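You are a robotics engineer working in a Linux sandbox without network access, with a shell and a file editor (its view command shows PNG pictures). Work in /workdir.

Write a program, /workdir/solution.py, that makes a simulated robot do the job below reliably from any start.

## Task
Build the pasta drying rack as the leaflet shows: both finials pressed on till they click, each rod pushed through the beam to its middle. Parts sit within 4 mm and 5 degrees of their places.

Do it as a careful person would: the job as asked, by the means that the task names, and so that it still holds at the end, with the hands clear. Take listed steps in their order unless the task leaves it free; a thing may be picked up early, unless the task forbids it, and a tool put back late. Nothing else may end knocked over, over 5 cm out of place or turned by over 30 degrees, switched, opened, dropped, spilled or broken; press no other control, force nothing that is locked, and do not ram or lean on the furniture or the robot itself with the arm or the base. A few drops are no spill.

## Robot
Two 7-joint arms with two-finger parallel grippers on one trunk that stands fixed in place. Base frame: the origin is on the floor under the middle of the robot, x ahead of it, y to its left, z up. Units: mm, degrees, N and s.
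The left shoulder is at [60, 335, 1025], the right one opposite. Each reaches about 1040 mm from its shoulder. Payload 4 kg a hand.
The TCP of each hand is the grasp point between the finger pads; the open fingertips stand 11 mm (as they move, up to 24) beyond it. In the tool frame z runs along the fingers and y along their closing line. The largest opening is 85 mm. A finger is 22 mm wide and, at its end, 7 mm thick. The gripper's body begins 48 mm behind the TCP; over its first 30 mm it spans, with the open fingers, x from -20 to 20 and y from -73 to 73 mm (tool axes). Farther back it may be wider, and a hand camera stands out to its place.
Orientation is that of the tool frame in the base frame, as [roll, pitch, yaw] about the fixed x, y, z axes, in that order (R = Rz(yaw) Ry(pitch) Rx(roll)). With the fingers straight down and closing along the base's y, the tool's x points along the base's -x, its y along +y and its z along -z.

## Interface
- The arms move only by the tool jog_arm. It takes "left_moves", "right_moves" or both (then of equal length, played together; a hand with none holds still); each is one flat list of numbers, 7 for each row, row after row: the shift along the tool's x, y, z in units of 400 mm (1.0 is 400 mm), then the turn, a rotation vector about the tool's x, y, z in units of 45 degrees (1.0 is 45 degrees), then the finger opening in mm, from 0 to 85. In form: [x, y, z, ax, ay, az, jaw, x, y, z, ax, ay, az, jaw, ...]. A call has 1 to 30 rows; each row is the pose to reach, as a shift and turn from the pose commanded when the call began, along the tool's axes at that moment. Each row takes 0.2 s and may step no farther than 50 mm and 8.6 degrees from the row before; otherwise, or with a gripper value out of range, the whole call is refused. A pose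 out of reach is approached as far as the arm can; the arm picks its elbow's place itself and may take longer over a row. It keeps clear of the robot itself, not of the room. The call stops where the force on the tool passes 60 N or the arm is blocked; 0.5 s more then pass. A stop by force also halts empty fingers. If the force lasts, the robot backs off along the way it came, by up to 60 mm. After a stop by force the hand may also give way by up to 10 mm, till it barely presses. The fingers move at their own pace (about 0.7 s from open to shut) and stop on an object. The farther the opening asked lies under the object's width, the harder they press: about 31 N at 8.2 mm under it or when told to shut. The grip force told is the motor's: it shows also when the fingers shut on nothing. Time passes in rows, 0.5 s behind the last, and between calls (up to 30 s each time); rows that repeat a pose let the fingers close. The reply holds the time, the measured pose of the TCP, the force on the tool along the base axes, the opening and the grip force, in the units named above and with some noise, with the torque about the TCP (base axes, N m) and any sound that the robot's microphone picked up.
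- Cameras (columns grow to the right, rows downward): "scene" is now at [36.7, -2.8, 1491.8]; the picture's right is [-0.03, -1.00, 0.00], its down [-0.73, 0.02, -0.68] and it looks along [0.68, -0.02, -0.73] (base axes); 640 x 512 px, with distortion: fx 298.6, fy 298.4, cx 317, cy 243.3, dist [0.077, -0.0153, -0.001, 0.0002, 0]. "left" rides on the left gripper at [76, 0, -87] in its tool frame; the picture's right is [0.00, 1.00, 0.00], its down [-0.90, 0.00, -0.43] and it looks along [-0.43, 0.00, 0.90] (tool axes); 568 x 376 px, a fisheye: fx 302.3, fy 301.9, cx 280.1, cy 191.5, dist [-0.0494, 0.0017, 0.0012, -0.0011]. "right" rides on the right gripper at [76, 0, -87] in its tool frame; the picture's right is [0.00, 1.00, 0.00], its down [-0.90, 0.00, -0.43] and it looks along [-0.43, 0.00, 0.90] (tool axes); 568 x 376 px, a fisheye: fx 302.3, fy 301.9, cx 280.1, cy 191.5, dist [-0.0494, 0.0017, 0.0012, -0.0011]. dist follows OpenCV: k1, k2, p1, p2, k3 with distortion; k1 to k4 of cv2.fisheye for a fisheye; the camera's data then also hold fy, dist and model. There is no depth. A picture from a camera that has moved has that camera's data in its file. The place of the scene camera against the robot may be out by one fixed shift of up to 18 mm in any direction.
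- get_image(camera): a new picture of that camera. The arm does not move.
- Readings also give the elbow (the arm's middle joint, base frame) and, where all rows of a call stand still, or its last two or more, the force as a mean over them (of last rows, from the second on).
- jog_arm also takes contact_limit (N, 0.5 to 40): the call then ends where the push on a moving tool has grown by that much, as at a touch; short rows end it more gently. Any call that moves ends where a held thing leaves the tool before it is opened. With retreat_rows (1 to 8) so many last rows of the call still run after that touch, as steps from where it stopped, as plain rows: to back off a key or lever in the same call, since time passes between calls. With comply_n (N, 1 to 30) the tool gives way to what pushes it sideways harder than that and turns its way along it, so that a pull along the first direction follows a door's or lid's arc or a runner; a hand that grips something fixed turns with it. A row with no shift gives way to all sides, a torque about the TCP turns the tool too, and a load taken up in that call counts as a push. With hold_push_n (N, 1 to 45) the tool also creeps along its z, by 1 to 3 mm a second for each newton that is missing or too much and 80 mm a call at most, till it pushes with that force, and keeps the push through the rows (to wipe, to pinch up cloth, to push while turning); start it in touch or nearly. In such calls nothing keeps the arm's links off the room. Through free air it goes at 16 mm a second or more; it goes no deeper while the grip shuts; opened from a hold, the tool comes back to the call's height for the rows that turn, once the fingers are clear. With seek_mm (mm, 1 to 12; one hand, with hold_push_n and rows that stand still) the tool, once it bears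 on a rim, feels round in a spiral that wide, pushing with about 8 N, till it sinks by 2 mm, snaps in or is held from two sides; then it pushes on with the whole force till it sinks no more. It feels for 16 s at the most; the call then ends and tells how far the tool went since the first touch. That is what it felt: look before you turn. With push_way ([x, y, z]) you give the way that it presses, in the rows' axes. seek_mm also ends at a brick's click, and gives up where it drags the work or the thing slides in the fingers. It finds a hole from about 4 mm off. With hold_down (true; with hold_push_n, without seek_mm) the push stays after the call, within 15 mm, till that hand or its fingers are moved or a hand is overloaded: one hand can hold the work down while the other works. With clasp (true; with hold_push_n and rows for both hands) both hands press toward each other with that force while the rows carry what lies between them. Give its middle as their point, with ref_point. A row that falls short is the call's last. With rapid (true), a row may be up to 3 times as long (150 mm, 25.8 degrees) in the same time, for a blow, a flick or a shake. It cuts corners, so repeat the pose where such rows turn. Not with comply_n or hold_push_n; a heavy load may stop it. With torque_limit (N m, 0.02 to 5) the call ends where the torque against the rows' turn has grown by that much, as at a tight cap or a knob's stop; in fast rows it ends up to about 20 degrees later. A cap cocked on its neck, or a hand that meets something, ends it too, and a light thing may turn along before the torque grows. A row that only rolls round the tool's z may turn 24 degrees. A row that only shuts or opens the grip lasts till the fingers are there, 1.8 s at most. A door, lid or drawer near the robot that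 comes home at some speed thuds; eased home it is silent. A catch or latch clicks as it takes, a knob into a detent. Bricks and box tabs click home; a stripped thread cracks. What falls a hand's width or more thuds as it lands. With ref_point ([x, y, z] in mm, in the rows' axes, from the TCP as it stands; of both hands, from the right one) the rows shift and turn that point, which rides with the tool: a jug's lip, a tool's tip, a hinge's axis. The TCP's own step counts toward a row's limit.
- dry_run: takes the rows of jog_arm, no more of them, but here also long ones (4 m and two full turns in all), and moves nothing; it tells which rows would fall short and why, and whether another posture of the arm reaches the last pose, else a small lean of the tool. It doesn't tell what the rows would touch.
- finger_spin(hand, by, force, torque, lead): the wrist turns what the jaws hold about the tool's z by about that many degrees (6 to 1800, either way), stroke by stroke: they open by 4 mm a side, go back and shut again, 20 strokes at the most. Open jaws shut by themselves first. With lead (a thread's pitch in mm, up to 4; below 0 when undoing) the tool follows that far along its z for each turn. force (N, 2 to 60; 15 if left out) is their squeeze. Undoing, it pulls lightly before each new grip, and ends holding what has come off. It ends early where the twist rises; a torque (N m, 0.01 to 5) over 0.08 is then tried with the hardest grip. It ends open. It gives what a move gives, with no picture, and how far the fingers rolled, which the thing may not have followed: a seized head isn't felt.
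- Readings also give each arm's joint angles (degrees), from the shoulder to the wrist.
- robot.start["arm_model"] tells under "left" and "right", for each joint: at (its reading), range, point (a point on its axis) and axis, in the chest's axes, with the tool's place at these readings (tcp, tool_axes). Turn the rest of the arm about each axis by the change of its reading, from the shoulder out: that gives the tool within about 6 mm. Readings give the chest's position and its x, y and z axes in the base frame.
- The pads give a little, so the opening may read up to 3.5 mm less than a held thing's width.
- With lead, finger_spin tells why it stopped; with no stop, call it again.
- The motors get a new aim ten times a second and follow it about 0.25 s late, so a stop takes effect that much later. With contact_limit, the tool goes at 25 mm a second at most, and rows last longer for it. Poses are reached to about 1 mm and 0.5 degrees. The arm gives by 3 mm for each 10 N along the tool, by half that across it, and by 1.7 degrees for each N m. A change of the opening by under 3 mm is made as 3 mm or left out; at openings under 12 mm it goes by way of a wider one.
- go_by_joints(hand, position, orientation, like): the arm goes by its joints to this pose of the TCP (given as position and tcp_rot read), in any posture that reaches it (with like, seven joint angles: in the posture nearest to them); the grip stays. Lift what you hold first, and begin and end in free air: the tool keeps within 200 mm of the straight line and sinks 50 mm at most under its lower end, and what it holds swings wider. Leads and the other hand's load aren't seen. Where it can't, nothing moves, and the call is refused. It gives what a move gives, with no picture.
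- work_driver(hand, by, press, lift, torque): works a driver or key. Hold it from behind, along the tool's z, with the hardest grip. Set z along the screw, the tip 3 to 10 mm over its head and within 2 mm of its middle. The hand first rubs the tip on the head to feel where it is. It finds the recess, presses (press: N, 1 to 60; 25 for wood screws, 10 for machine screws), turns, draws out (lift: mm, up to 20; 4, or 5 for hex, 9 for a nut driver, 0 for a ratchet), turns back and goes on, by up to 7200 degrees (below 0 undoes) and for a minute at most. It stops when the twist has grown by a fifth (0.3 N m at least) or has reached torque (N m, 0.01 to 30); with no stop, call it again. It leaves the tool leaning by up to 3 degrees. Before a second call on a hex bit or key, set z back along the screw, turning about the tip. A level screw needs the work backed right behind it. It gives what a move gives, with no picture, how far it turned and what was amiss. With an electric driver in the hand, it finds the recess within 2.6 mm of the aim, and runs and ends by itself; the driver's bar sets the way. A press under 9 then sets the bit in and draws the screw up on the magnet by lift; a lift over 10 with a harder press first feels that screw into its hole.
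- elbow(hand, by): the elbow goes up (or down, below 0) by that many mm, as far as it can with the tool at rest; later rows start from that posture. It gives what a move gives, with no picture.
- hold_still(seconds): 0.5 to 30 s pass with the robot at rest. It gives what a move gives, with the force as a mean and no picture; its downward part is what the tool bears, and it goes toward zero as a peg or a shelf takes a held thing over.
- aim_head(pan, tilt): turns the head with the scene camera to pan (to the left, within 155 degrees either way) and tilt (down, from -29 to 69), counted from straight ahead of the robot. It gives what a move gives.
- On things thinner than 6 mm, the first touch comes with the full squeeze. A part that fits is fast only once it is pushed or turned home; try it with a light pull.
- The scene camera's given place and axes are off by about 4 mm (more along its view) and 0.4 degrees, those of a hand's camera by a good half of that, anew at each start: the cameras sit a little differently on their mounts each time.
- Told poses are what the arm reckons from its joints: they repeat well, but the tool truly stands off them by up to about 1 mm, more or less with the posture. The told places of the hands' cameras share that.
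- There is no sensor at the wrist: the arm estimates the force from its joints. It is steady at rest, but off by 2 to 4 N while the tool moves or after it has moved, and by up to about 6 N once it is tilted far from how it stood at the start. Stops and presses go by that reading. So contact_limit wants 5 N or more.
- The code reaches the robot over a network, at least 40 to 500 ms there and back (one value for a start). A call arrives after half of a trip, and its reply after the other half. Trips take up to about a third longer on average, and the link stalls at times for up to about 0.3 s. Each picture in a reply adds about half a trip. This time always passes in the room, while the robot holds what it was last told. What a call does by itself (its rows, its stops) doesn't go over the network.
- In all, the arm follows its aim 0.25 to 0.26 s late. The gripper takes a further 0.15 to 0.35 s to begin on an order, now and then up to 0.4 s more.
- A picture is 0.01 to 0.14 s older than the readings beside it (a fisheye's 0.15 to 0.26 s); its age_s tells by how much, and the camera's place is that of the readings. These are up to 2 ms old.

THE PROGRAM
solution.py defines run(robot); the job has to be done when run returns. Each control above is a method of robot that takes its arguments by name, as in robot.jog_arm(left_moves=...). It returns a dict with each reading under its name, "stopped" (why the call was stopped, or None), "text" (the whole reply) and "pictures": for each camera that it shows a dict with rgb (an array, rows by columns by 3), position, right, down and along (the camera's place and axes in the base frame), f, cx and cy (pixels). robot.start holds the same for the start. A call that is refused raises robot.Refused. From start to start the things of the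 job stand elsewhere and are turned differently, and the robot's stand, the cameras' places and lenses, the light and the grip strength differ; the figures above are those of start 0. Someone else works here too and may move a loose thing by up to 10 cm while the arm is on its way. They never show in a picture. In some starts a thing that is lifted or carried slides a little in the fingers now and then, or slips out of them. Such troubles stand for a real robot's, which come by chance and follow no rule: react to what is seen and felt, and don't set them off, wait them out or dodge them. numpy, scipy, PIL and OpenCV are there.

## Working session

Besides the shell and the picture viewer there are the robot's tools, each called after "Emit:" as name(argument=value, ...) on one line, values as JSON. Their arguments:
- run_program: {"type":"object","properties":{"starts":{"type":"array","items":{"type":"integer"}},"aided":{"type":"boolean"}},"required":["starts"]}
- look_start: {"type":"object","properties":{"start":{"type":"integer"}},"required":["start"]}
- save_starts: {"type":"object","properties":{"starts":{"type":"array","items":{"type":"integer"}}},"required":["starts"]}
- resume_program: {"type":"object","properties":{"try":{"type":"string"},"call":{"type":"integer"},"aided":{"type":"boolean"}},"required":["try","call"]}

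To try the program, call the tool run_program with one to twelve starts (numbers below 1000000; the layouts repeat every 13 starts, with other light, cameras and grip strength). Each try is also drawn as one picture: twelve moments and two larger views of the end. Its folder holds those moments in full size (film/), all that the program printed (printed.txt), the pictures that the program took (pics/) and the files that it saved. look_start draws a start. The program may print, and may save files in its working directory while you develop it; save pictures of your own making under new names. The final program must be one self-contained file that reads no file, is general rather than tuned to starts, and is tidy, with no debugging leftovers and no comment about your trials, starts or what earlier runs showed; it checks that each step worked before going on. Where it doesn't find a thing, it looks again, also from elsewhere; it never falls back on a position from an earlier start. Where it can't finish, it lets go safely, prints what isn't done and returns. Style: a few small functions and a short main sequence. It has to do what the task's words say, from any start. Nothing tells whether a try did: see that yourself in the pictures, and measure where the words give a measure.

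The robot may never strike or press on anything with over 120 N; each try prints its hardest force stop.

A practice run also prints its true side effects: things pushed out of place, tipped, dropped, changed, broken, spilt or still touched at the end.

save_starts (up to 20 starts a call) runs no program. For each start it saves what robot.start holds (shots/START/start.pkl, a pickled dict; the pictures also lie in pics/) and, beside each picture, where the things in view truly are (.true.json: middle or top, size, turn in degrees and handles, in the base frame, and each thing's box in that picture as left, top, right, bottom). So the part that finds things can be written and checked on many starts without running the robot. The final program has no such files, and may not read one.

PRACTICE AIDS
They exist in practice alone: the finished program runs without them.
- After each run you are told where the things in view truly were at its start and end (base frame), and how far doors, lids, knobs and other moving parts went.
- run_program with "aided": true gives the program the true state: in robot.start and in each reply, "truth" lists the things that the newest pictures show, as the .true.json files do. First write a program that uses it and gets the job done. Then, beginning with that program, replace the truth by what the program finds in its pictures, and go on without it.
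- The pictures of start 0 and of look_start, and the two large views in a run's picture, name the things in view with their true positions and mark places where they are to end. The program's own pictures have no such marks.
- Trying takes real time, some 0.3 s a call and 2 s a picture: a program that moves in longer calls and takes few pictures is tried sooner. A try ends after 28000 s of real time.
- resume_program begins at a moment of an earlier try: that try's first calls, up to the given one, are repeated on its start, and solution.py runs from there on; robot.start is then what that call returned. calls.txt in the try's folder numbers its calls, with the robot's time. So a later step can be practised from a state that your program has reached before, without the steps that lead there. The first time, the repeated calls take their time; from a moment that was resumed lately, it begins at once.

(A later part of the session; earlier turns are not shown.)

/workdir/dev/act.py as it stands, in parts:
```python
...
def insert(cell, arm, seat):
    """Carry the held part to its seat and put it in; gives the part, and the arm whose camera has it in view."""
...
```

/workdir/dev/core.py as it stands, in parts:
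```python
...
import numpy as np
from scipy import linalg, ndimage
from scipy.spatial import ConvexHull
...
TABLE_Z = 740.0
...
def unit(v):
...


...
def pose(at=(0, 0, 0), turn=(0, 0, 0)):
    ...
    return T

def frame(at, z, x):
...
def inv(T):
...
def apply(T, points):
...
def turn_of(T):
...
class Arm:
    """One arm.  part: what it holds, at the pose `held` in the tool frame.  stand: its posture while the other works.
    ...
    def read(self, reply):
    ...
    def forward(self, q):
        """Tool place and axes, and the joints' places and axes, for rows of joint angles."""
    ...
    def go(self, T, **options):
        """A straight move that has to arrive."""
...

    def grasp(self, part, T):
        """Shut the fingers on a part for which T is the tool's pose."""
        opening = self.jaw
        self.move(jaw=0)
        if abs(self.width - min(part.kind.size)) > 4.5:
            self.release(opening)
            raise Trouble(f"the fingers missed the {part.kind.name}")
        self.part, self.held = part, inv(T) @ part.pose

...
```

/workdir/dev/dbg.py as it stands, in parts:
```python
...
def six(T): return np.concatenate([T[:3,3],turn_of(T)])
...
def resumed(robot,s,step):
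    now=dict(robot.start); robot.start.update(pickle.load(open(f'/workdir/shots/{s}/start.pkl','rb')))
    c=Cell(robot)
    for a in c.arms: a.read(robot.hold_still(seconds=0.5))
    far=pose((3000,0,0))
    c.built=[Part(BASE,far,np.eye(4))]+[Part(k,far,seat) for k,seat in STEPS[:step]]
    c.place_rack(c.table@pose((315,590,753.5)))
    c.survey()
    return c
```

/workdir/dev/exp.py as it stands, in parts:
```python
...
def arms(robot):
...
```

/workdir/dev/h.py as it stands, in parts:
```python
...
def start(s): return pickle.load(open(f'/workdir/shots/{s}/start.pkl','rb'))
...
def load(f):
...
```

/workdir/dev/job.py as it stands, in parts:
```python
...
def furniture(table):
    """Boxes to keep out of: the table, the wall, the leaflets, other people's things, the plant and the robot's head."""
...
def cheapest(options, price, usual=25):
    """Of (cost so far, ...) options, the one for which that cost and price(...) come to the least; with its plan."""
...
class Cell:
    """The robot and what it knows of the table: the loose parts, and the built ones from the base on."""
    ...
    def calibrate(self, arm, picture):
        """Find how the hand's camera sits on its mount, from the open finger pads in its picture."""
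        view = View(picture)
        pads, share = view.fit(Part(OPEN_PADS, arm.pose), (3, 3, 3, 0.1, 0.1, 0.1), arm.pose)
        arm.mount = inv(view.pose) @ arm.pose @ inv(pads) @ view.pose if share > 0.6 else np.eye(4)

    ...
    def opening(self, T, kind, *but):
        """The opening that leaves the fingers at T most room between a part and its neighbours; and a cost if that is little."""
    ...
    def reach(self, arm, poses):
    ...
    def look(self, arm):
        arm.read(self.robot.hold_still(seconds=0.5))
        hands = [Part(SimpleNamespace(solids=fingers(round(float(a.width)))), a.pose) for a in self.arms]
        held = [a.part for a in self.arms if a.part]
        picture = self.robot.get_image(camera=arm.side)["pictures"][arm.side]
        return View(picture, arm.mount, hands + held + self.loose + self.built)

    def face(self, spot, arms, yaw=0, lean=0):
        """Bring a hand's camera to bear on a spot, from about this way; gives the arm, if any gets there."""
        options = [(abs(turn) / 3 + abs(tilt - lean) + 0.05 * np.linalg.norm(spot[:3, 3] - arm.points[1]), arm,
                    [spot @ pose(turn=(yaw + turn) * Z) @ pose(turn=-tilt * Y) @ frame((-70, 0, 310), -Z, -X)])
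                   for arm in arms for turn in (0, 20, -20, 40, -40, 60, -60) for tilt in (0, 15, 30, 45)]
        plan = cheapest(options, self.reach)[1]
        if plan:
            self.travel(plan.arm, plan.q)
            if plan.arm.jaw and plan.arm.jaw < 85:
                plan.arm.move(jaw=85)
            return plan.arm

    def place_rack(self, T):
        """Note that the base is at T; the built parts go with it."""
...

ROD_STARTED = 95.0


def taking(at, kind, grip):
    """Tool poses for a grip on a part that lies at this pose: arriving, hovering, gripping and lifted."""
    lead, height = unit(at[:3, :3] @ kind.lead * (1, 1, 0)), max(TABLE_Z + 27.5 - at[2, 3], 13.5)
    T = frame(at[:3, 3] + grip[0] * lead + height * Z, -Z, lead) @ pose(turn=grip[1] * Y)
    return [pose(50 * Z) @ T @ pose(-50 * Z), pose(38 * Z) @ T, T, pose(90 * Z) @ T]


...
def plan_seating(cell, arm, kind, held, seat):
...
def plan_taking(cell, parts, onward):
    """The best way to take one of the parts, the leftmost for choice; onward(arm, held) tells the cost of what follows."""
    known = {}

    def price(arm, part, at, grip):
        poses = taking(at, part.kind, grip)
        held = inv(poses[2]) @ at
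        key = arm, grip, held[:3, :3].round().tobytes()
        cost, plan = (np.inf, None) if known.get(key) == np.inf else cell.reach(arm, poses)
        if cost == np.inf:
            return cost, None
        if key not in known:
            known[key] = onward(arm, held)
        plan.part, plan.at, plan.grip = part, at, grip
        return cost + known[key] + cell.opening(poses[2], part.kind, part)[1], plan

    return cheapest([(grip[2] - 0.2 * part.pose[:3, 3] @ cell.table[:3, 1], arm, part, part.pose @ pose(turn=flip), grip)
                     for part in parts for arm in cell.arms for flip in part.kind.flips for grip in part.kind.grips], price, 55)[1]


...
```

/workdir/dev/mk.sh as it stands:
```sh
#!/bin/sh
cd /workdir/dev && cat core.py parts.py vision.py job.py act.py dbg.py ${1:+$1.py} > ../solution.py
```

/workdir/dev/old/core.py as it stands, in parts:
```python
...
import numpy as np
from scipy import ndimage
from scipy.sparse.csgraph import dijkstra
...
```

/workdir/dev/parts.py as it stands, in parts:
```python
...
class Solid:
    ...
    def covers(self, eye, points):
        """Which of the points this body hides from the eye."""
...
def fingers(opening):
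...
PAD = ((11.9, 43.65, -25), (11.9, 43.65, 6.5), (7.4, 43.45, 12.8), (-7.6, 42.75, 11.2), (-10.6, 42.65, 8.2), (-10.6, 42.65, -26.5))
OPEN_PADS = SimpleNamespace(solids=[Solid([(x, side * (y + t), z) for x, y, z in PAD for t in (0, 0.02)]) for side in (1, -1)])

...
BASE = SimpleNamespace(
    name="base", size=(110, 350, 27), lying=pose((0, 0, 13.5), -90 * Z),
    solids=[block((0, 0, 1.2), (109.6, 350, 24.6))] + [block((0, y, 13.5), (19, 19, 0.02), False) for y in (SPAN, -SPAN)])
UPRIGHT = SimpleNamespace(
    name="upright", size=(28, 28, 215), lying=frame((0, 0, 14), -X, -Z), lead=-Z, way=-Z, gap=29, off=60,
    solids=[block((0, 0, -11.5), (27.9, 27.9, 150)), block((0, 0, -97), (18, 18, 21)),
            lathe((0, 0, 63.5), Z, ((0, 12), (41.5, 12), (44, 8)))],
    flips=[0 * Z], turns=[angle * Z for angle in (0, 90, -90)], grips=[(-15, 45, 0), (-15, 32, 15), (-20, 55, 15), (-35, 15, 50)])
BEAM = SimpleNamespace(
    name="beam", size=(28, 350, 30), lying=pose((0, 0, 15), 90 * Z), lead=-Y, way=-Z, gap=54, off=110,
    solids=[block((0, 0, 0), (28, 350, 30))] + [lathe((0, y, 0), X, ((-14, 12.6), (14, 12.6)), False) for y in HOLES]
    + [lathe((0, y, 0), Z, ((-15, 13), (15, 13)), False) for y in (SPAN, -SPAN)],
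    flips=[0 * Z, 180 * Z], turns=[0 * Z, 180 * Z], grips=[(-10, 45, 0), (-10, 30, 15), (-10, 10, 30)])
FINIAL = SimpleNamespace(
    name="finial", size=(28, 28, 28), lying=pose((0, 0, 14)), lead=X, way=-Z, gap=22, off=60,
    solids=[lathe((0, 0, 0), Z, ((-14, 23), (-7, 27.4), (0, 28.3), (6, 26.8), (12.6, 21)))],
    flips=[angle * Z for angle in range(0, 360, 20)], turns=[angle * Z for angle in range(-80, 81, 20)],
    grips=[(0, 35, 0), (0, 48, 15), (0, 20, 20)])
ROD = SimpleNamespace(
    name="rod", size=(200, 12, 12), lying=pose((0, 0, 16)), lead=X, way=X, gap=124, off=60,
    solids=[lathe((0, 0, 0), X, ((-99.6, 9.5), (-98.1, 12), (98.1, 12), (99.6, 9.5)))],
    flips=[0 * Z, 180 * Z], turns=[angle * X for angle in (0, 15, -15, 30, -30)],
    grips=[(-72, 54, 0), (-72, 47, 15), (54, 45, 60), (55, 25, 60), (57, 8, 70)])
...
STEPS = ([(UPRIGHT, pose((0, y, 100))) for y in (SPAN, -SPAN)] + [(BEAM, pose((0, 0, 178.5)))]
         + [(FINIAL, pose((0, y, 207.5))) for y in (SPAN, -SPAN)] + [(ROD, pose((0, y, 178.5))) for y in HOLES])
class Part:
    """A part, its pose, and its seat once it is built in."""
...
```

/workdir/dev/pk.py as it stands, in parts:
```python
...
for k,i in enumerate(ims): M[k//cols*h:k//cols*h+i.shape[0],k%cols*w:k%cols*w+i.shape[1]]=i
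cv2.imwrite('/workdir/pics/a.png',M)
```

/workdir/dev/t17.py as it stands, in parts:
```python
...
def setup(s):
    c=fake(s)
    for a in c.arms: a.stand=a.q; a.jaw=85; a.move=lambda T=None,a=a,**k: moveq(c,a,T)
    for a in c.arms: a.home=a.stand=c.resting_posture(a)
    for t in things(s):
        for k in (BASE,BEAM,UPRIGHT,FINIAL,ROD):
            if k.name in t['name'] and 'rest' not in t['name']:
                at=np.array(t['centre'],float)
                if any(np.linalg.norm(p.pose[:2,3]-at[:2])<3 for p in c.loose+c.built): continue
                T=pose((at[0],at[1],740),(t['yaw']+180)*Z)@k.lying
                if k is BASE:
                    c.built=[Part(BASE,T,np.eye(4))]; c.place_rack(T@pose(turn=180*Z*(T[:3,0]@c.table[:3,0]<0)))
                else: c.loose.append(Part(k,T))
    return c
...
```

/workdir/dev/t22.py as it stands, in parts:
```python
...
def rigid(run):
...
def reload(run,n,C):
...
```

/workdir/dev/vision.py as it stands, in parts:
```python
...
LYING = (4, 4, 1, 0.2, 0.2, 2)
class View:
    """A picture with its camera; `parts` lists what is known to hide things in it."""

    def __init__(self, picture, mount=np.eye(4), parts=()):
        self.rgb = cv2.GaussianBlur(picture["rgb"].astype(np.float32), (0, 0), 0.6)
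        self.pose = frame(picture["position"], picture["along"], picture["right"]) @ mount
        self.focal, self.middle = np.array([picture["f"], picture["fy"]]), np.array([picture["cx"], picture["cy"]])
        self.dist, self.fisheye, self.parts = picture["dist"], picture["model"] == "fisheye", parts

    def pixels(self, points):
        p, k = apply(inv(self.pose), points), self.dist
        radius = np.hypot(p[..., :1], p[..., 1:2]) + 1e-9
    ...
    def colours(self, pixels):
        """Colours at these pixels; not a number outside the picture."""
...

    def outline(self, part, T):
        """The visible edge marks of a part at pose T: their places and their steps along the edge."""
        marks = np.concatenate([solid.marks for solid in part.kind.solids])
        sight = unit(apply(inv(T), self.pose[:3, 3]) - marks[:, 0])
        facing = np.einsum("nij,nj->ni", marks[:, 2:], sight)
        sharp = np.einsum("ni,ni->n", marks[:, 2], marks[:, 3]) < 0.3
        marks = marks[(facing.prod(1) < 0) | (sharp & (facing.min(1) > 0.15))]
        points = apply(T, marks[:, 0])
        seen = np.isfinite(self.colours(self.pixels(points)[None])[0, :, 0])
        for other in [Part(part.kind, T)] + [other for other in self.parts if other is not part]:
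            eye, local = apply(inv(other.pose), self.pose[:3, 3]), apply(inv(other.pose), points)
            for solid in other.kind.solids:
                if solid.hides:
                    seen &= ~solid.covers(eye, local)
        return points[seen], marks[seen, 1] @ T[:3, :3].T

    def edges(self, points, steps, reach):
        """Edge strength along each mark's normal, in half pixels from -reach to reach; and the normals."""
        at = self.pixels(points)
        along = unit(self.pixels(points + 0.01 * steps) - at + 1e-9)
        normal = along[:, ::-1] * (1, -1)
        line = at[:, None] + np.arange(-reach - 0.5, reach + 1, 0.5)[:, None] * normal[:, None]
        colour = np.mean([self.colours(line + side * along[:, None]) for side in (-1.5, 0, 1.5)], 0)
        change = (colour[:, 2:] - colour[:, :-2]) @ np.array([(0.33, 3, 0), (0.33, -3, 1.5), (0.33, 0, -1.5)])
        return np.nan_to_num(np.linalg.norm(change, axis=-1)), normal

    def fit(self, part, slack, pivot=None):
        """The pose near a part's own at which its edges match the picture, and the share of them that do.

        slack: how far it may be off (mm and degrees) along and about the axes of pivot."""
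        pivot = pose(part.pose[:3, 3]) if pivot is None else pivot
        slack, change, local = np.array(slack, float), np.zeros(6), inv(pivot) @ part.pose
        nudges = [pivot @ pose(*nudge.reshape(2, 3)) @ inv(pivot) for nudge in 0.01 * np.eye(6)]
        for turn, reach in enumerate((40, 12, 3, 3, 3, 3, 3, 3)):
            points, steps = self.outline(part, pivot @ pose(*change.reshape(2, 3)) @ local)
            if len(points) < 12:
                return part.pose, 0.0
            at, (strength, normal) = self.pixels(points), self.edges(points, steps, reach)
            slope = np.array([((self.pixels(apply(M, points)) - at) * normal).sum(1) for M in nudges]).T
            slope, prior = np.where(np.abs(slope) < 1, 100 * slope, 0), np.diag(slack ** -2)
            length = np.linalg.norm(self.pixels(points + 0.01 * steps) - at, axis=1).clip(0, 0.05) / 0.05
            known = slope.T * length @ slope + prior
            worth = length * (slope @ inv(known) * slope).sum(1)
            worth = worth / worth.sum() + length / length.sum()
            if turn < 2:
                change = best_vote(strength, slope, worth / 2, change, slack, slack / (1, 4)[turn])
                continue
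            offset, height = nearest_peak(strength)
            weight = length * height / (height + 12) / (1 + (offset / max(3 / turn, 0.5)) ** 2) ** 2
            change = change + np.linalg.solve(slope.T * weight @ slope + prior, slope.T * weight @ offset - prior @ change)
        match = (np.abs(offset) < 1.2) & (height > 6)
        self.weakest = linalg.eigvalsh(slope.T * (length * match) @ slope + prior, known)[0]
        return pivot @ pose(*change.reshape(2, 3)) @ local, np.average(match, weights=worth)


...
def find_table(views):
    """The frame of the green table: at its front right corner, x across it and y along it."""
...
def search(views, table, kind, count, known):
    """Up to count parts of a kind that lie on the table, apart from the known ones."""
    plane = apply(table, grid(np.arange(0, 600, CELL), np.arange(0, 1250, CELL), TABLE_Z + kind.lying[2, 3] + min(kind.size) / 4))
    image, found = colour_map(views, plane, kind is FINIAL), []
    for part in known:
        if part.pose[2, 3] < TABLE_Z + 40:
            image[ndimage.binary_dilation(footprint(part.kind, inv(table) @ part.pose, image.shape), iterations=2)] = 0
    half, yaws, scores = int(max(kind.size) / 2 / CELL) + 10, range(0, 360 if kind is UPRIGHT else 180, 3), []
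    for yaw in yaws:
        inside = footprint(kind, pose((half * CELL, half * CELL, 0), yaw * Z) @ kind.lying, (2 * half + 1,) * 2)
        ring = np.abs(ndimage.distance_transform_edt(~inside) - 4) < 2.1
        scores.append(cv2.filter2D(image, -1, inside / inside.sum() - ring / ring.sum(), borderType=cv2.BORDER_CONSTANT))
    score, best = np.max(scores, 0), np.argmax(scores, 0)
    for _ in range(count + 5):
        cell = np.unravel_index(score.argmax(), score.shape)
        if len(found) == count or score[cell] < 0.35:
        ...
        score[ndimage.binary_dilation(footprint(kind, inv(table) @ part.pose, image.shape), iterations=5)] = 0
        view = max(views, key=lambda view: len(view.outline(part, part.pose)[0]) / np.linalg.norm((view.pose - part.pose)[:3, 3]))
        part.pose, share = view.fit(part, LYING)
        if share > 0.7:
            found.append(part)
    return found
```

```bash
cd /workdir/dev; python t17.py 12; cat > t23.py <<'E'
from t17 import *
c=setup(12)
rod=[p for p in c.loose if p.kind is ROD and p.pose[0,3]>800][0]
c.loose=[rod]; c.built+=[Part(k,None,s) for k,s in STEPS[:12]]; c.place_rack(c.rack)
print(six(c.table),(inv(c.table)@rod.pose)[:3,3])
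seat=STEPS[12][1]
for a in c.arms:
  for flip in ROD.flips:
    for g in ROD.grips+[(-72,35,0),(-72,20,0),(-72,0,0)]:
        at=rod.pose@pose(turn=flip); po=taking(at,ROD,g); held=inv(po[2])@at
        print(a.side,flip[2],g,'open',c.opening(po[2],ROD,rod),'reach',round(c.reach(a,po)[0],0),'seat',round(plan_seating(c,a,ROD,held,seat)[0],0),[round(np.linalg.norm(apply(T,-310*Z)-a.points[1])) for T in po])
E
python t23.py
```

```text
12 13 12 19 uL(-15,32):45 uL(-15,32):57 bL(-10,30)W:26 fL(0,35):29 fL(0,35):15 rL(55,25):30 rL(55,25):36 rL(55,25):37 rL(55,25):42 rL(55,25):32 rL(-72,47):57 rL(-72,47):35 rL(54,45):30
[687.5  -2.5   0.    0.    0.   45. ] [359.21 177.48 756.  ]
left 0.0 (-72, 54, 0) open (28, 0) reach inf seat 31.0 [1117, 1077, 1079, 1077]
left 0.0 (-72, 47, 15) open (28, 0) reach inf seat 23.0 [1090, 1053, 1054, 1054]
left 0.0 (54, 45, 60) open (28, 0) reach inf seat 30.0 [958, 922, 923, 924]
left 0.0 (55, 25, 60) open (28, 0) reach inf seat 17.0 [865, 838, 836, 844]
left 0.0 (57, 8, 70) open (28, 0) reach inf seat 13.0 [770, 754, 751, 762]
left 0.0 (-72, 35, 0) open (28, 0) reach inf seat 23.0 [1037, 1006, 1005, 1009]
left 0.0 (-72, 20, 0) open (28, 0) reach inf seat 15.0 [961, 938, 936, 943]
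left 0.0 (-72, 0, 0) open (28, 0) reach inf seat 9.0 [846, 837, 834, 844]
left 180.0 (-72, 54, 0) open (28, 0) reach inf seat 31.0 [423, 460, 465, 459]
left 180.0 (-72, 47, 15) open (28, 0) reach 48.0 seat 23.0 [449, 481, 483, 483]
left 180.0 (54, 45, 60) open (28, 0) reach 32.0 seat 30.0 [573, 604, 605, 607]
left 180.0 (55, 25, 60) open (28, 0) reach 30.0 seat 17.0 [680, 692, 690, 699]
left 180.0 (57, 8, 70) open (28, 0) reach inf seat 13.0 [783, 781, 777, 788]
left 180.0 (-72, 35, 0) open (28, 0) reach 43.0 seat 23.0 [507, 527, 525, 533]
left 180.0 (-72, 20, 0) open (28, 0) reach 36.0 seat 15.0 [591, 597, 593, 606]
left 180.0 (-72, 0, 0) open (28, 0) reach 21.0 seat 9.0 [710, 699, 695, 708]
right 0.0 (-72, 54, 0) open (28, 0) reach inf seat 17.0 [1276, 1247, 1248, 1246]
right 0.0 (-72, 47, 15) open (28, 0) reach inf seat 21.0 [1256, 1229, 1230, 1230]
right 0.0 (54, 45, 60) open (28, 0) reach inf seat inf [1161, 1136, 1137, 1138]
right 0.0 (55, 25, 60) open (28, 0) reach inf seat inf [1099, 1081, 1080, 1085]
right 0.0 (57, 8, 70) open (28, 0) reach inf seat inf [1041, 1030, 1028, 1036]
right 0.0 (-72, 35, 0) open (28, 0) reach inf seat inf [1218, 1195, 1194, 1197]
right 0.0 (-72, 20, 0) open (28, 0) reach inf seat inf [1164, 1147, 1145, 1152]
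right 0.0 (-72, 0, 0) open (28, 0) reach inf seat inf [1088, 1081, 1078, 1086]
right 180.0 (-72, 54, 0) open (28, 0) reach inf seat 17.0 [880, 892, 894, 892]
right 180.0 (-72, 47, 15) open (28, 0) reach inf seat 21.0 [889, 899, 900, 900]
right 180.0 (54, 45, 60) open (28, 0) reach inf seat inf [936, 950, 951, 952]
right 180.0 (55, 25, 60) open (28, 0) reach inf seat inf [990, 995, 993, 1000]
right 180.0 (57, 8, 70) open (28, 0) reach inf seat inf [1049, 1046, 1043, 1052]
right 180.0 (-72, 35, 0) open (28, 0) reach inf seat inf [910, 916, 916, 920]
right 180.0 (-72, 20, 0) open (28, 0) reach inf seat inf [947, 947, 945, 953]
right 180.0 (-72, 0, 0) open (28, 0) reach inf seat inf [1007, 999, 997, 1006]
```

```bash
cd /workdir/dev; grep ' r gbj' ../runs/024_start12/log.txt | tail -3 | cut -c1-150; ls ../runs/024_start12/pics | head -5;  cat > t23.py <<'E'
from t17 import *
c=setup(12)
v=load('/workdir/runs/024_start12/v116.pkl')
def pic(f):
    d=json.load(open(f[:-4]+'.json')); d['rgb']=cv2.imread(f)[...,::-1]; return d
fs=sorted(glob.glob('/workdir/runs/024_start12/pics/*scene.png')); print(fs)
c.table=find_table([View(start(12)['pictures']['scene']),View(pic(fs[-1]))]); c.fixed=furniture(c.table)
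ps=v.parts[2:]; print([(p.kind.name,p.pose[:3,3].round()) for p in ps])
rod=Part(ROD,v.d['fits'][0]['after'])
c.loose=[rod]; c.built=[p for p in ps if p.pose[2,3]>780 or p.kind is BASE]; c.rack=c.built[0].pose
print(six(c.table),(inv(c.table)@rod.pose)[:3,3], [a.home for a in c.arms])
seat=STEPS[12][1]
for a in c.arms[:1]:
  for flip in ROD.flips:
    for g in ROD.grips+[(-72,35,0),(-72,20,0),(-72,0,0)]:
        at=rod.pose@pose(turn=flip); po=taking(at,ROD,g); held=inv(po[2])@at
        print(a.side,flip[2],g,'open',c.opening(po[2],ROD,rod),'reach',round(c.reach(a,po)[0],0),'seat',round(plan_seating(c,a,ROD,held,seat)[0],0),[round(np.linalg.norm(apply(T,-310*Z)-a.points[1])) for T in po])
E
python t23.py
```

```text
   206.9 r gbj [367.0, 9.2, 950.8] F[1.3, 0.6, -1.1] w85.2/0.1 q[40, 15, -25, 121, 57, 32, 140] dq 1  
   209.3 r gbj [364.7, -104.1, 997.8] F[-0.7, 0.5, -1.4] w85.2/0.0 q[63, 5, 8, 117, 30, 51, 137] dq 3  
   211.9 r gbj [271.3, -138.0, 1030.0] F[-0.6, -0.8, -2.3] w85.2/0.0 q[86, -3, 42, 112, 2, 70, 135] dq 4  
000_left.json
000_left.png
000_right.json
000_right.png
000_scene.json
['/workdir/runs/024_start12/pics/000_scene.png', '/workdir/runs/024_start12/pics/003_scene.png']
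[('rod', array([816., 374., 756.])), ('base', array([454., 620., 754.])), ('upright', array([335., 712., 854.])), ('upright', array([572., 528., 854.])), ('beam', array([454., 620., 932.])), ('finial', array([335., 712., 961.])), ('finial', array([572., 527., 961.])), ('rod', array([363., 691., 932.])), ('rod', array([389., 670., 932.])), ('rod', array([414., 650., 932.])), ('rod', array([440., 629., 932.])), ('rod', array([468., 609., 932.])), ('rod', array([493., 589., 932.])), ('rod', array([519., 569., 932.]))]
[690.  -5.   0.   0.   0.  45.] [360.29 180.87 756.02] [array([-85.23,  19.78,  24.  ,  86.62,  -8.18,  75.35, -69.96]), array([ 64.55, -24.15,  14.1 , 126.54,   5.87,  77.02, 127.04])]
left 0.0 (-72, 54, 0) open (28, 0) reach inf seat 31.0 [750, 744, 746, 743]
left 0.0 (-72, 47, 15) open (28, 0) reach inf seat 22.0 [746, 740, 741, 741]
left 0.0 (54, 45, 60) open (28, 0) reach inf seat 31.0 [736, 735, 736, 737]
left 0.0 (55, 25, 60) open (28, 0) reach inf seat 20.0 [752, 749, 746, 755]
left 0.0 (57, 8, 70) open (28, 0) reach inf seat 15.0 [780, 772, 769, 780]
left 0.0 (-72, 35, 0) open (28, 0) reach inf seat 25.0 [743, 736, 735, 740]
left 0.0 (-72, 20, 0) open (28, 0) reach inf seat 17.0 [746, 738, 735, 745]
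left 0.0 (-72, 0, 0) open (28, 0) reach inf seat 12.0 [762, 752, 749, 760]
left 180.0 (-72, 54, 0) open (24, 0) reach inf seat 30.0 [930, 907, 909, 906]
left 180.0 (-72, 47, 15) open (24, 0) reach inf seat 22.0 [914, 892, 893, 893]
left 180.0 (54, 45, 60) open (28, 0) reach inf seat 31.0 [842, 824, 824, 825]
left 180.0 (55, 25, 60) open (28, 0) reach inf seat 20.0 [804, 790, 788, 796]
left 180.0 (57, 8, 70) open (28, 0) reach inf seat 15.0 [776, 765, 761, 772]
left 180.0 (-72, 35, 0) open (28, 0) reach inf seat 25.0 [885, 866, 865, 870]
left 180.0 (-72, 20, 0) open (28, 0) reach inf seat 17.0 [848, 833, 830, 839]
left 180.0 (-72, 0, 0) open (28, 0) reach inf seat 12.0 [801, 791, 788, 799]
```

```bash
cd /workdir/dev; mkdir -p old/v2; cp core.py parts.py vision.py job.py act.py dbg.py h.py old/v2/; python - <<'E'
def sub(p,pairs):
    s=open(p).read()
    for a,b in pairs:
        assert s.count(a)==1,(p,a,s.count(a))
        s=s.replace(a,b)
    open(p,'w').write(s)
sub('core.py',[("from scipy import linalg, ndimage","from scipy import ndimage"),
('''    def grasp(self, part, T):''','''    def settle(self, T, point):
        """Go to T and correct till a point of the tool frame is where it should be."""
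        for _ in range(6):
            self.go(T, step=10)
            if np.linalg.norm(apply(T, point) - apply(self.pose, point)) < 0.6:
                break

    def grasp(self, part, T):''')])
s=open('vision.py').read()
a=s.index("    def outline(self"); b=s.index("    def edges(self")
s=s[:a]+'''    def outline(self, parts, move=np.eye(4)):
        """The visible edge marks of parts that are moved together: their places and their steps along the edge."""
        poses, points, steps = {part: part.pose for part in self.parts} | {part: move @ part.pose for part in parts}, [], []
        for part in parts:
            marks = np.concatenate([solid.marks for solid in part.kind.solids])
            facing = np.einsum("nij,nj->ni", marks[:, 2:], unit(apply(inv(poses[part]), self.pose[:3, 3]) - marks[:, 0]))
            sharp = np.einsum("ni,ni->n", marks[:, 2], marks[:, 3]) < 0.3
            marks = marks[(facing.prod(1) < 0) | (sharp & (facing.min(1) > 0.15))]
            points.append(apply(poses[part], marks[:, 0]))
            steps.append(marks[:, 1] @ poses[part][:3, :3].T)
        points, steps = np.vstack(points), np.vstack(steps)
        seen = np.isfinite(self.colours(self.pixels(points)[None])[0, :, 0])
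        for part, T in poses.items():
            eye, local = apply(inv(T), self.pose[:3, 3]), apply(inv(T), points)
            for solid in part.kind.solids:
                if solid.hides:
                    seen &= ~solid.covers(eye, local)
        return points[seen], steps[seen]

'''+s[b:]
open('vision.py','w').write(s)
sub('vision.py',[
('''    """A picture with its camera; `parts` lists what is known to hide things in it."""

    def __init__(self, picture, mount=np.eye(4), parts=()):''','''    """A picture with its camera, at a pose known better than told; `parts` lists what may hide things in it."""

    def __init__(self, picture, at=None, parts=()):'''),
('''picture["right"]) @ mount''','''picture["right"]) if at is None else at'''),
('''    def fit(self, part, slack, pivot=None):
        """The pose near a part's own at which its edges match the picture, and the share of them that do.

        slack: how far it may be off (mm and degrees) along and about the axes of pivot."""
        pivot = pose(part.pose[:3, 3]) if pivot is None else pivot
        slack, change, local = np.array(slack, float), np.zeros(6), inv(pivot) @ part.pose
''','''    def fit(self, parts, slack, pivot=None):
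        """The small move of some parts by which their edges come to match the picture, and the share of them that do.

        slack: how far they may be off (mm and degrees) along and about the axes of pivot."""
        pivot = pose(parts[0].pose[:3, 3]) if pivot is None else pivot
        slack, change = np.array(slack, float), np.zeros(6)
'''),
("self.outline(part, pivot @ pose(*change.reshape(2, 3)) @ local)","self.outline(parts, pivot @ pose(*change.reshape(2, 3)) @ inv(pivot))"),
("return part.pose, 0.0","return np.eye(4), 0.0"),
('''            known = slope.T * length @ slope + prior
            worth = length * (slope @ inv(known) * slope).sum(1)''','''            worth = length * (slope @ inv(slope.T * length @ slope + prior) * slope).sum(1)'''),
('''        match = (np.abs(offset) < 1.2) & (height > 6)
        self.weakest = linalg.eigvalsh(slope.T * (length * match) @ slope + prior, known)[0]
        return pivot @ pose(*change.reshape(2, 3)) @ local, np.average(match, weights=worth)''',
'''        return pivot @ pose(*change.reshape(2, 3)) @ inv(pivot), np.average((np.abs(offset) < 1.2) & (height > 6), weights=worth)'''),
("view.outline(part, part.pose)[0]","view.outline([part])[0]"),
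('''        part.pose, share = view.fit(part, LYING)
        if share > 0.7:
            found.append(part)''','''        move, share = view.fit([part], LYING)
        if share > 0.7:
            found.append(Part(kind, move @ part.pose))'''),
])
sub('job.py',[
('''        pads, share = view.fit(Part(OPEN_PADS, arm.pose), (3, 3, 3, 0.1, 0.1, 0.1), arm.pose)
        arm.mount = inv(view.pose) @ arm.pose @ inv(pads) @ view.pose if share > 0.6 else np.eye(4)''',
'''        move, share = view.fit([Part(OPEN_PADS, arm.pose)], (3, 3, 3, 0.1, 0.1, 0.1), arm.pose)
        arm.camera = inv(move @ arm.pose if share > 0.6 else arm.pose) @ view.pose'''),
("Find how the hand's camera sits on its mount, from","Find the pose of the hand's camera in the tool frame, from"),
("View(picture, arm.mount, hands","View(picture, arm.pose @ arm.camera, hands"),
("if plan.arm.jaw and plan.arm.jaw < 85:","if not plan.arm.part and plan.arm.jaw < 85:"),
('''    lead, height = unit(at[:3, :3] @ kind.lead * (1, 1, 0)), max(TABLE_Z + 27.5 - at[2, 3], 13.5)
    T = frame(at[:3, 3] + grip[0] * lead + height * Z, -Z, lead) @ pose(turn=grip[1] * Y)
    return [pose(50 * Z) @ T @ pose(-50 * Z), pose(38 * Z) @ T, T, pose(90 * Z) @ T]''',
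'''    lead, up = at[:3, :3] @ kind.lead, at[:3, :3] @ kind.lying[2, :3]
    T = frame(at[:3, 3] + grip[0] * lead + 13.5 * up, -up, lead) @ pose(turn=grip[1] * Y)
    lowest = apply(T, [(x, side * (min(kind.size) / 2 + 11), z) for x, z in FINGERTIP for side in (1, -1)])[:, 2].min()
    T = pose(max(TABLE_Z + 2 - lowest, 0) * up) @ T
    return [pose(50 * up) @ T @ pose(-50 * Z), pose(38 * up) @ T, T, pose(90 * Z) @ T]'''),
('''    return cheapest([(grip[2] - 0.2 * part.pose[:3, 3] @ cell.table[:3, 1], arm, part, part.pose @ pose(turn=flip), grip)
                     for part in parts for arm in cell.arms for flip in part.kind.flips for grip in part.kind.grips], price, 55)[1]''',
'''    return cheapest([(grip[2] + 2 * abs(roll) - 0.2 * part.pose[:3, 3] @ cell.table[:3, 1], arm, part,
                      part.pose @ pose(turn=flip) @ pose(turn=roll * X), grip) for part in parts for arm in cell.arms
                     for flip in part.kind.flips for roll in ROLLS[:5 if part.kind is ROD else 1] for grip in part.kind.grips], price, 55)[1]'''),
("ROD_STARTED = 95.0\n","ROD_STARTED = 95.0\nROLLS = (0, 12, -12, 24, -24)\n"),
])
sub('parts.py',[("OPEN_PADS =","FINGERTIP = np.array([(11.3, 18.5), (7.4, 24), (-7.4, 24), (-11.3, 18.5)])\nOPEN_PADS =")])
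E
cat > h.py <<'E'
import sys,pickle,glob,json,time,os,re
sys.path.insert(0,'/workdir/dev')
exec(''.join(open('/workdir/dev/%s.py'%n).read() for n in ('core','parts','vision','job','act')))
from lay import things
np.set_printoptions(precision=2,suppress=True,linewidth=200)
KINDS={k.name:k for k in (BASE,UPRIGHT,BEAM,FINIAL,ROD)}; KINDS['pads']=OPEN_PADS
def start(s): return pickle.load(open(f'/workdir/shots/{s}/start.pkl','rb'))
def draw(v,items,sc=1.6,crop=None,label=''):
    im=cv2.resize(np.clip(v.rgb,0,255).astype(np.uint8)[...,::-1],None,fx=sc,fy=sc,interpolation=cv2.INTER_CUBIC)
    for parts,move,col in items:
        p,_=v.outline(parts,move)
        if len(p):
          for u in (v.pixels(p)+.5)*sc-.5: cv2.circle(im,(int(u[0]*16),int(u[1]*16)),14,col,-1,cv2.LINE_AA,4)
    if crop: im=im[int(crop[1]*sc):int(crop[3]*sc),int(crop[0]*sc):int(crop[2]*sc)].copy()
    cv2.putText(im,str(label),(5,20),0,0.7,(0,255,255),2)
    return im
def show(ims,cols):
    h=max(i.shape[0] for i in ims); w=max(i.shape[1] for i in ims); rows=(len(ims)+cols-1)//cols
    M=np.zeros((rows*h,cols*w,3),np.uint8)
    for k,i in enumerate(ims): M[k//cols*h:k//cols*h+i.shape[0],k%cols*w:k%cols*w+i.shape[1]]=i
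    cv2.imwrite('/workdir/pics/a.png',M)
def six(T): return np.concatenate([T[:3,3],turn_of(T)])
def mkparts(l): return [Part(KINDS[n] if isinstance(n,str) else SimpleNamespace(name='hand',solids=fingers(round(abs(n)))),T) for n,T in l]
def load(f):
    d=pickle.load(open(f,'rb')); v=View(d['picture'],d['pose'],mkparts(d['parts'])); v.d=d
    return v
class FakeRobot:
    class Refused(Exception): pass
    def __init__(self,s): self.start=start(s)
def fake(s,log=False):
    """Cell whose arms move by the model alone."""
    c=Cell.__new__(Cell); r=c.robot=FakeRobot(s); c.loose=[]; c.built=[]
    c.arms=L,R=Arm(r,'left'),Arm(r,'right'); L.other,R.other=R,L
    c.table=find_table([View(r.start['pictures']['scene'])]); c.fixed=furniture(c.table); c.path=[]
    def setq(a,q):
        a.q=q; (at,),(Rm,),_,_=a.forward(q[None]); a.pose=frame(at,Rm[:,2],Rm[:,0]); c.path.append((a.side[0],*at.round().astype(int).tolist()))
        if a.part: a.part.pose=a.pose@a.held
    for a in c.arms: a.swing=lambda q,a=a:setq(a,q)
    c.setq=setq
    return c
E
sed -i "s/T=pose((at\[0\],at\[1\],740),(t\['yaw'\]+180)\*Z)@k.lying/T=pose((at[0],at[1],740),(t['yaw']+180+90*(k is ROD))*Z)@k.lying/" t17.py
cat > t24.py <<'E'
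# composite rack fit on the old saved views (old fit format)
from h import *
from t22 import rigid,reload
res=[]
for run,ns in (('024_start1',(22,23,24,25,26,28,29,30,34,35,40)),('024_start7',(22,23,24,26,30)),('024_start4',(42,43,60,90,91,99,141,142,143,144,150,152,153)),('024_start12',(38,39,51,53))):
    run='/workdir/runs/'+run; C=rigid(run)
    for n in ns:
        v=reload(run,n,C); ps=v.parts; v.parts=ps
        base=[p for p in ps if p.kind is BASE][0]; fr=[p for p in ps if p.kind in(BASE,UPRIGHT,BEAM) or p.kind is FINIAL and abs(p.pose[2,3]-961)<4]
        beam=[p for p in fr if p.kind is BEAM]
        if not beam: continue
        lv=frame((*base.pose[:2,3],753.5),Z,base.pose[:3,0])@inv(base.pose)
        for p in ps:
            if p in fr or p.kind is ROD and abs(p.pose[2,3]-932)<4 and (inv(base.pose)@p.pose)[0,3]>-30: p.pose=lv@p.pose
        t=time.time(); M,sh=v.fit(fr,(5,5,1.5,.3,.3,1.5)); t=time.time()-t
        for p in fr: p.pose=M@p.pose
        M2,sh2=v.fit(beam,(1.5,1,1,.2,.3,.4))
        b=beam[0].pose; yaw=np.degrees(np.arctan2(b[1,1],b[0,1]))
        print(run[-7:],n,v.side,'all %.2f'%sh,b[:3,3].round(1),'%.1f'%yaw,'beam %.2f'%sh2,six(inv(b)@M2@b).round(1),'%.1fs'%t)
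E
python t24.py
```

```text
_start1 22 l all 0.98 [806.9 -44.4 932.1] -104.7 beam 0.00 [ 0. -0. -0. -0. -0.  0.] 0.1s
_start1 23 l all 0.70 [807.1 -45.4 932.2] -104.9 beam 0.65 [ 0.   0.  -0.1 -0.   0.  -0.2] 0.2s
_start1 24 l all 0.95 [805.6 -44.7 933.1] -104.5 beam 0.90 [ 0.  0.  0.  0. -0. -0.] 0.1s
_start1 25 l all 0.94 [805.5 -44.7 933. ] -104.5 beam 0.91 [ 0.  -0.   0.2  0.   0.   0. ] 0.1s
_start1 26 l all 0.87 [805.7 -45.  932.2] -104.5 beam 0.88 [ 0.1  0.   0.1  0.  -0.  -0. ] 0.2s
_start1 28 l all 0.87 [806.1 -46.5 933. ] -104.6 beam 0.85 [0.2 0.1 0.3 0.  0.  0. ] 0.2s
_start1 29 l all 0.61 [809.4 -47.2 932.7] -104.2 beam 0.36 [ 1.3  0.2  0.1  0.  -0.   0.6] 0.1s
_start1 30 l all 0.89 [805.6 -46.3 933.3] -104.7 beam 0.82 [ 0.1  0.   0.1 -0.  -0.   0. ] 0.1s
_start1 34 l all 0.81 [806.1 -46.2 933. ] -104.5 beam 0.79 [0.2 0.  0.4 0.  0.  0. ] 0.2s
_start1 35 l all 0.84 [805.8 -45.8 933.1] -104.5 beam 0.70 [-0.  -0.  -0.  -0.   0.   0.1] 0.1s
_start1 40 r all 0.86 [804.3 -45.4 931.8] -104.3 beam 0.82 [ 0.  -0.1  0.   0.  -0.   0. ] 0.2s
_start7 22 l all 0.87 [ 832.  -151.3  931.6] -82.3 beam 0.88 [-0.3  0.  -0.4  0.   0.1 -0.2] 0.2s
_start7 23 l all 0.98 [ 831.4 -150.5  932.4] -82.2 beam 0.95 [ 0. -0.  0.  0.  0. -0.] 0.1s
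_start7 24 l all 0.88 [ 831.5 -150.9  932.1] -82.3 beam 0.85 [ 0.   0.2 -0.   0.  -0.  -0. ] 0.2s
_start7 26 r all 0.77 [ 830.7 -151.5  932.6] -82.4 beam 0.71 [ 0.   0.   0.1 -0.  -0.  -0. ] 0.1s
_start7 30 r all 0.78 [ 830.4 -151.7  932.7] -82.5 beam 0.73 [ 0.1 -0.   0.1  0.  -0.  -0.1] 0.2s
_start4 42 l all 0.94 [794.9 -35.5 932.9] -106.7 beam 0.91 [-0.1  0.   0.   0.   0.   0.1] 0.2s
_start4 43 l all 0.96 [794.9 -35.1 933. ] -106.7 beam 0.95 [-0.2 -0.1 -0.1  0.   0.   0. ] 0.2s
_start4 60 l all 0.92 [795.5 -35.  932.9] -106.9 beam 0.94 [-0.1 -0.2 -0.1 -0.   0.1  0. ] 0.3s
_start4 90 r all 0.92 [796.  -35.4 932.2] -106.8 beam 0.87 [-0.2  0.2 -0.1  0.  -0.   0. ] 0.3s
_start4 91 r all 0.92 [796.1 -35.2 932.4] -106.8 beam 0.88 [-0.3  0.2 -0.2  0.   0.  -0. ] 0.3s
_start4 99 r all 0.90 [793.8 -35.2 932. ] -106.4 beam 0.88 [ 0.1 -0.   0.1  0.   0.1  0. ] 0.2s
_start4 141 r all 0.93 [793.1 -33.7 931.4] -106.6 beam 0.91 [-0.2 -0.2 -0.2 -0.  -0.  -0. ] 0.3s
_start4 142 l all 0.91 [793.7 -33.  931.1] -106.4 beam 0.87 [-0.2 -0.3 -0.1 -0.   0.  -0.1] 0.2s
_start4 143 l all 0.86 [794.5 -34.3 932.5] -106.8 beam 0.87 [-0.  -0.1  0.1  0.   0.  -0. ] 0.2s
_start4 144 l all 0.89 [794.2 -34.5 932.7] -106.9 beam 0.91 [ 0.   0.   0.2 -0.   0.  -0. ] 0.1s
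_start4 150 r all 0.89 [794.5 -33.6 932.2] -106.7 beam 0.80 [-0.  -0.1  0.1 -0.   0.  -0.1] 0.2s
_start4 152 l all 0.92 [793.  -32.5 930.7] -106.5 beam 0.90 [-0.3 -0.2 -0.2 -0.   0.  -0. ] 0.2s
_start4 153 l all 0.81 [793.6 -34.6 932.5] -106.7 beam 0.83 [-0.  -0.1 -0.   0.   0.  -0. ] 0.2s
start12 38 l all 0.88 [451.9 621.1 931.4] 142.0 beam 0.94 [ 0.1 -0.1 -0.1  0.  -0.  -0. ] 0.2s
start12 39 l all 0.85 [452.2 621.2 931.4] 142.1 beam 0.94 [ 0.  -0.2 -0.1 -0.  -0.1 -0. ] 0.2s
start12 51 l all 0.85 [452.4 621.4 931.6] 142.0 beam 0.85 [ 0.1 -0.4 -0.1 -0.  -0.  -0. ] 0.2s
start12 53 l all 0.88 [452.4 620.4 931.5] 142.0 beam 0.85 [-0.   0.1  0.2  0.   0.  -0. ] 0.2s
```

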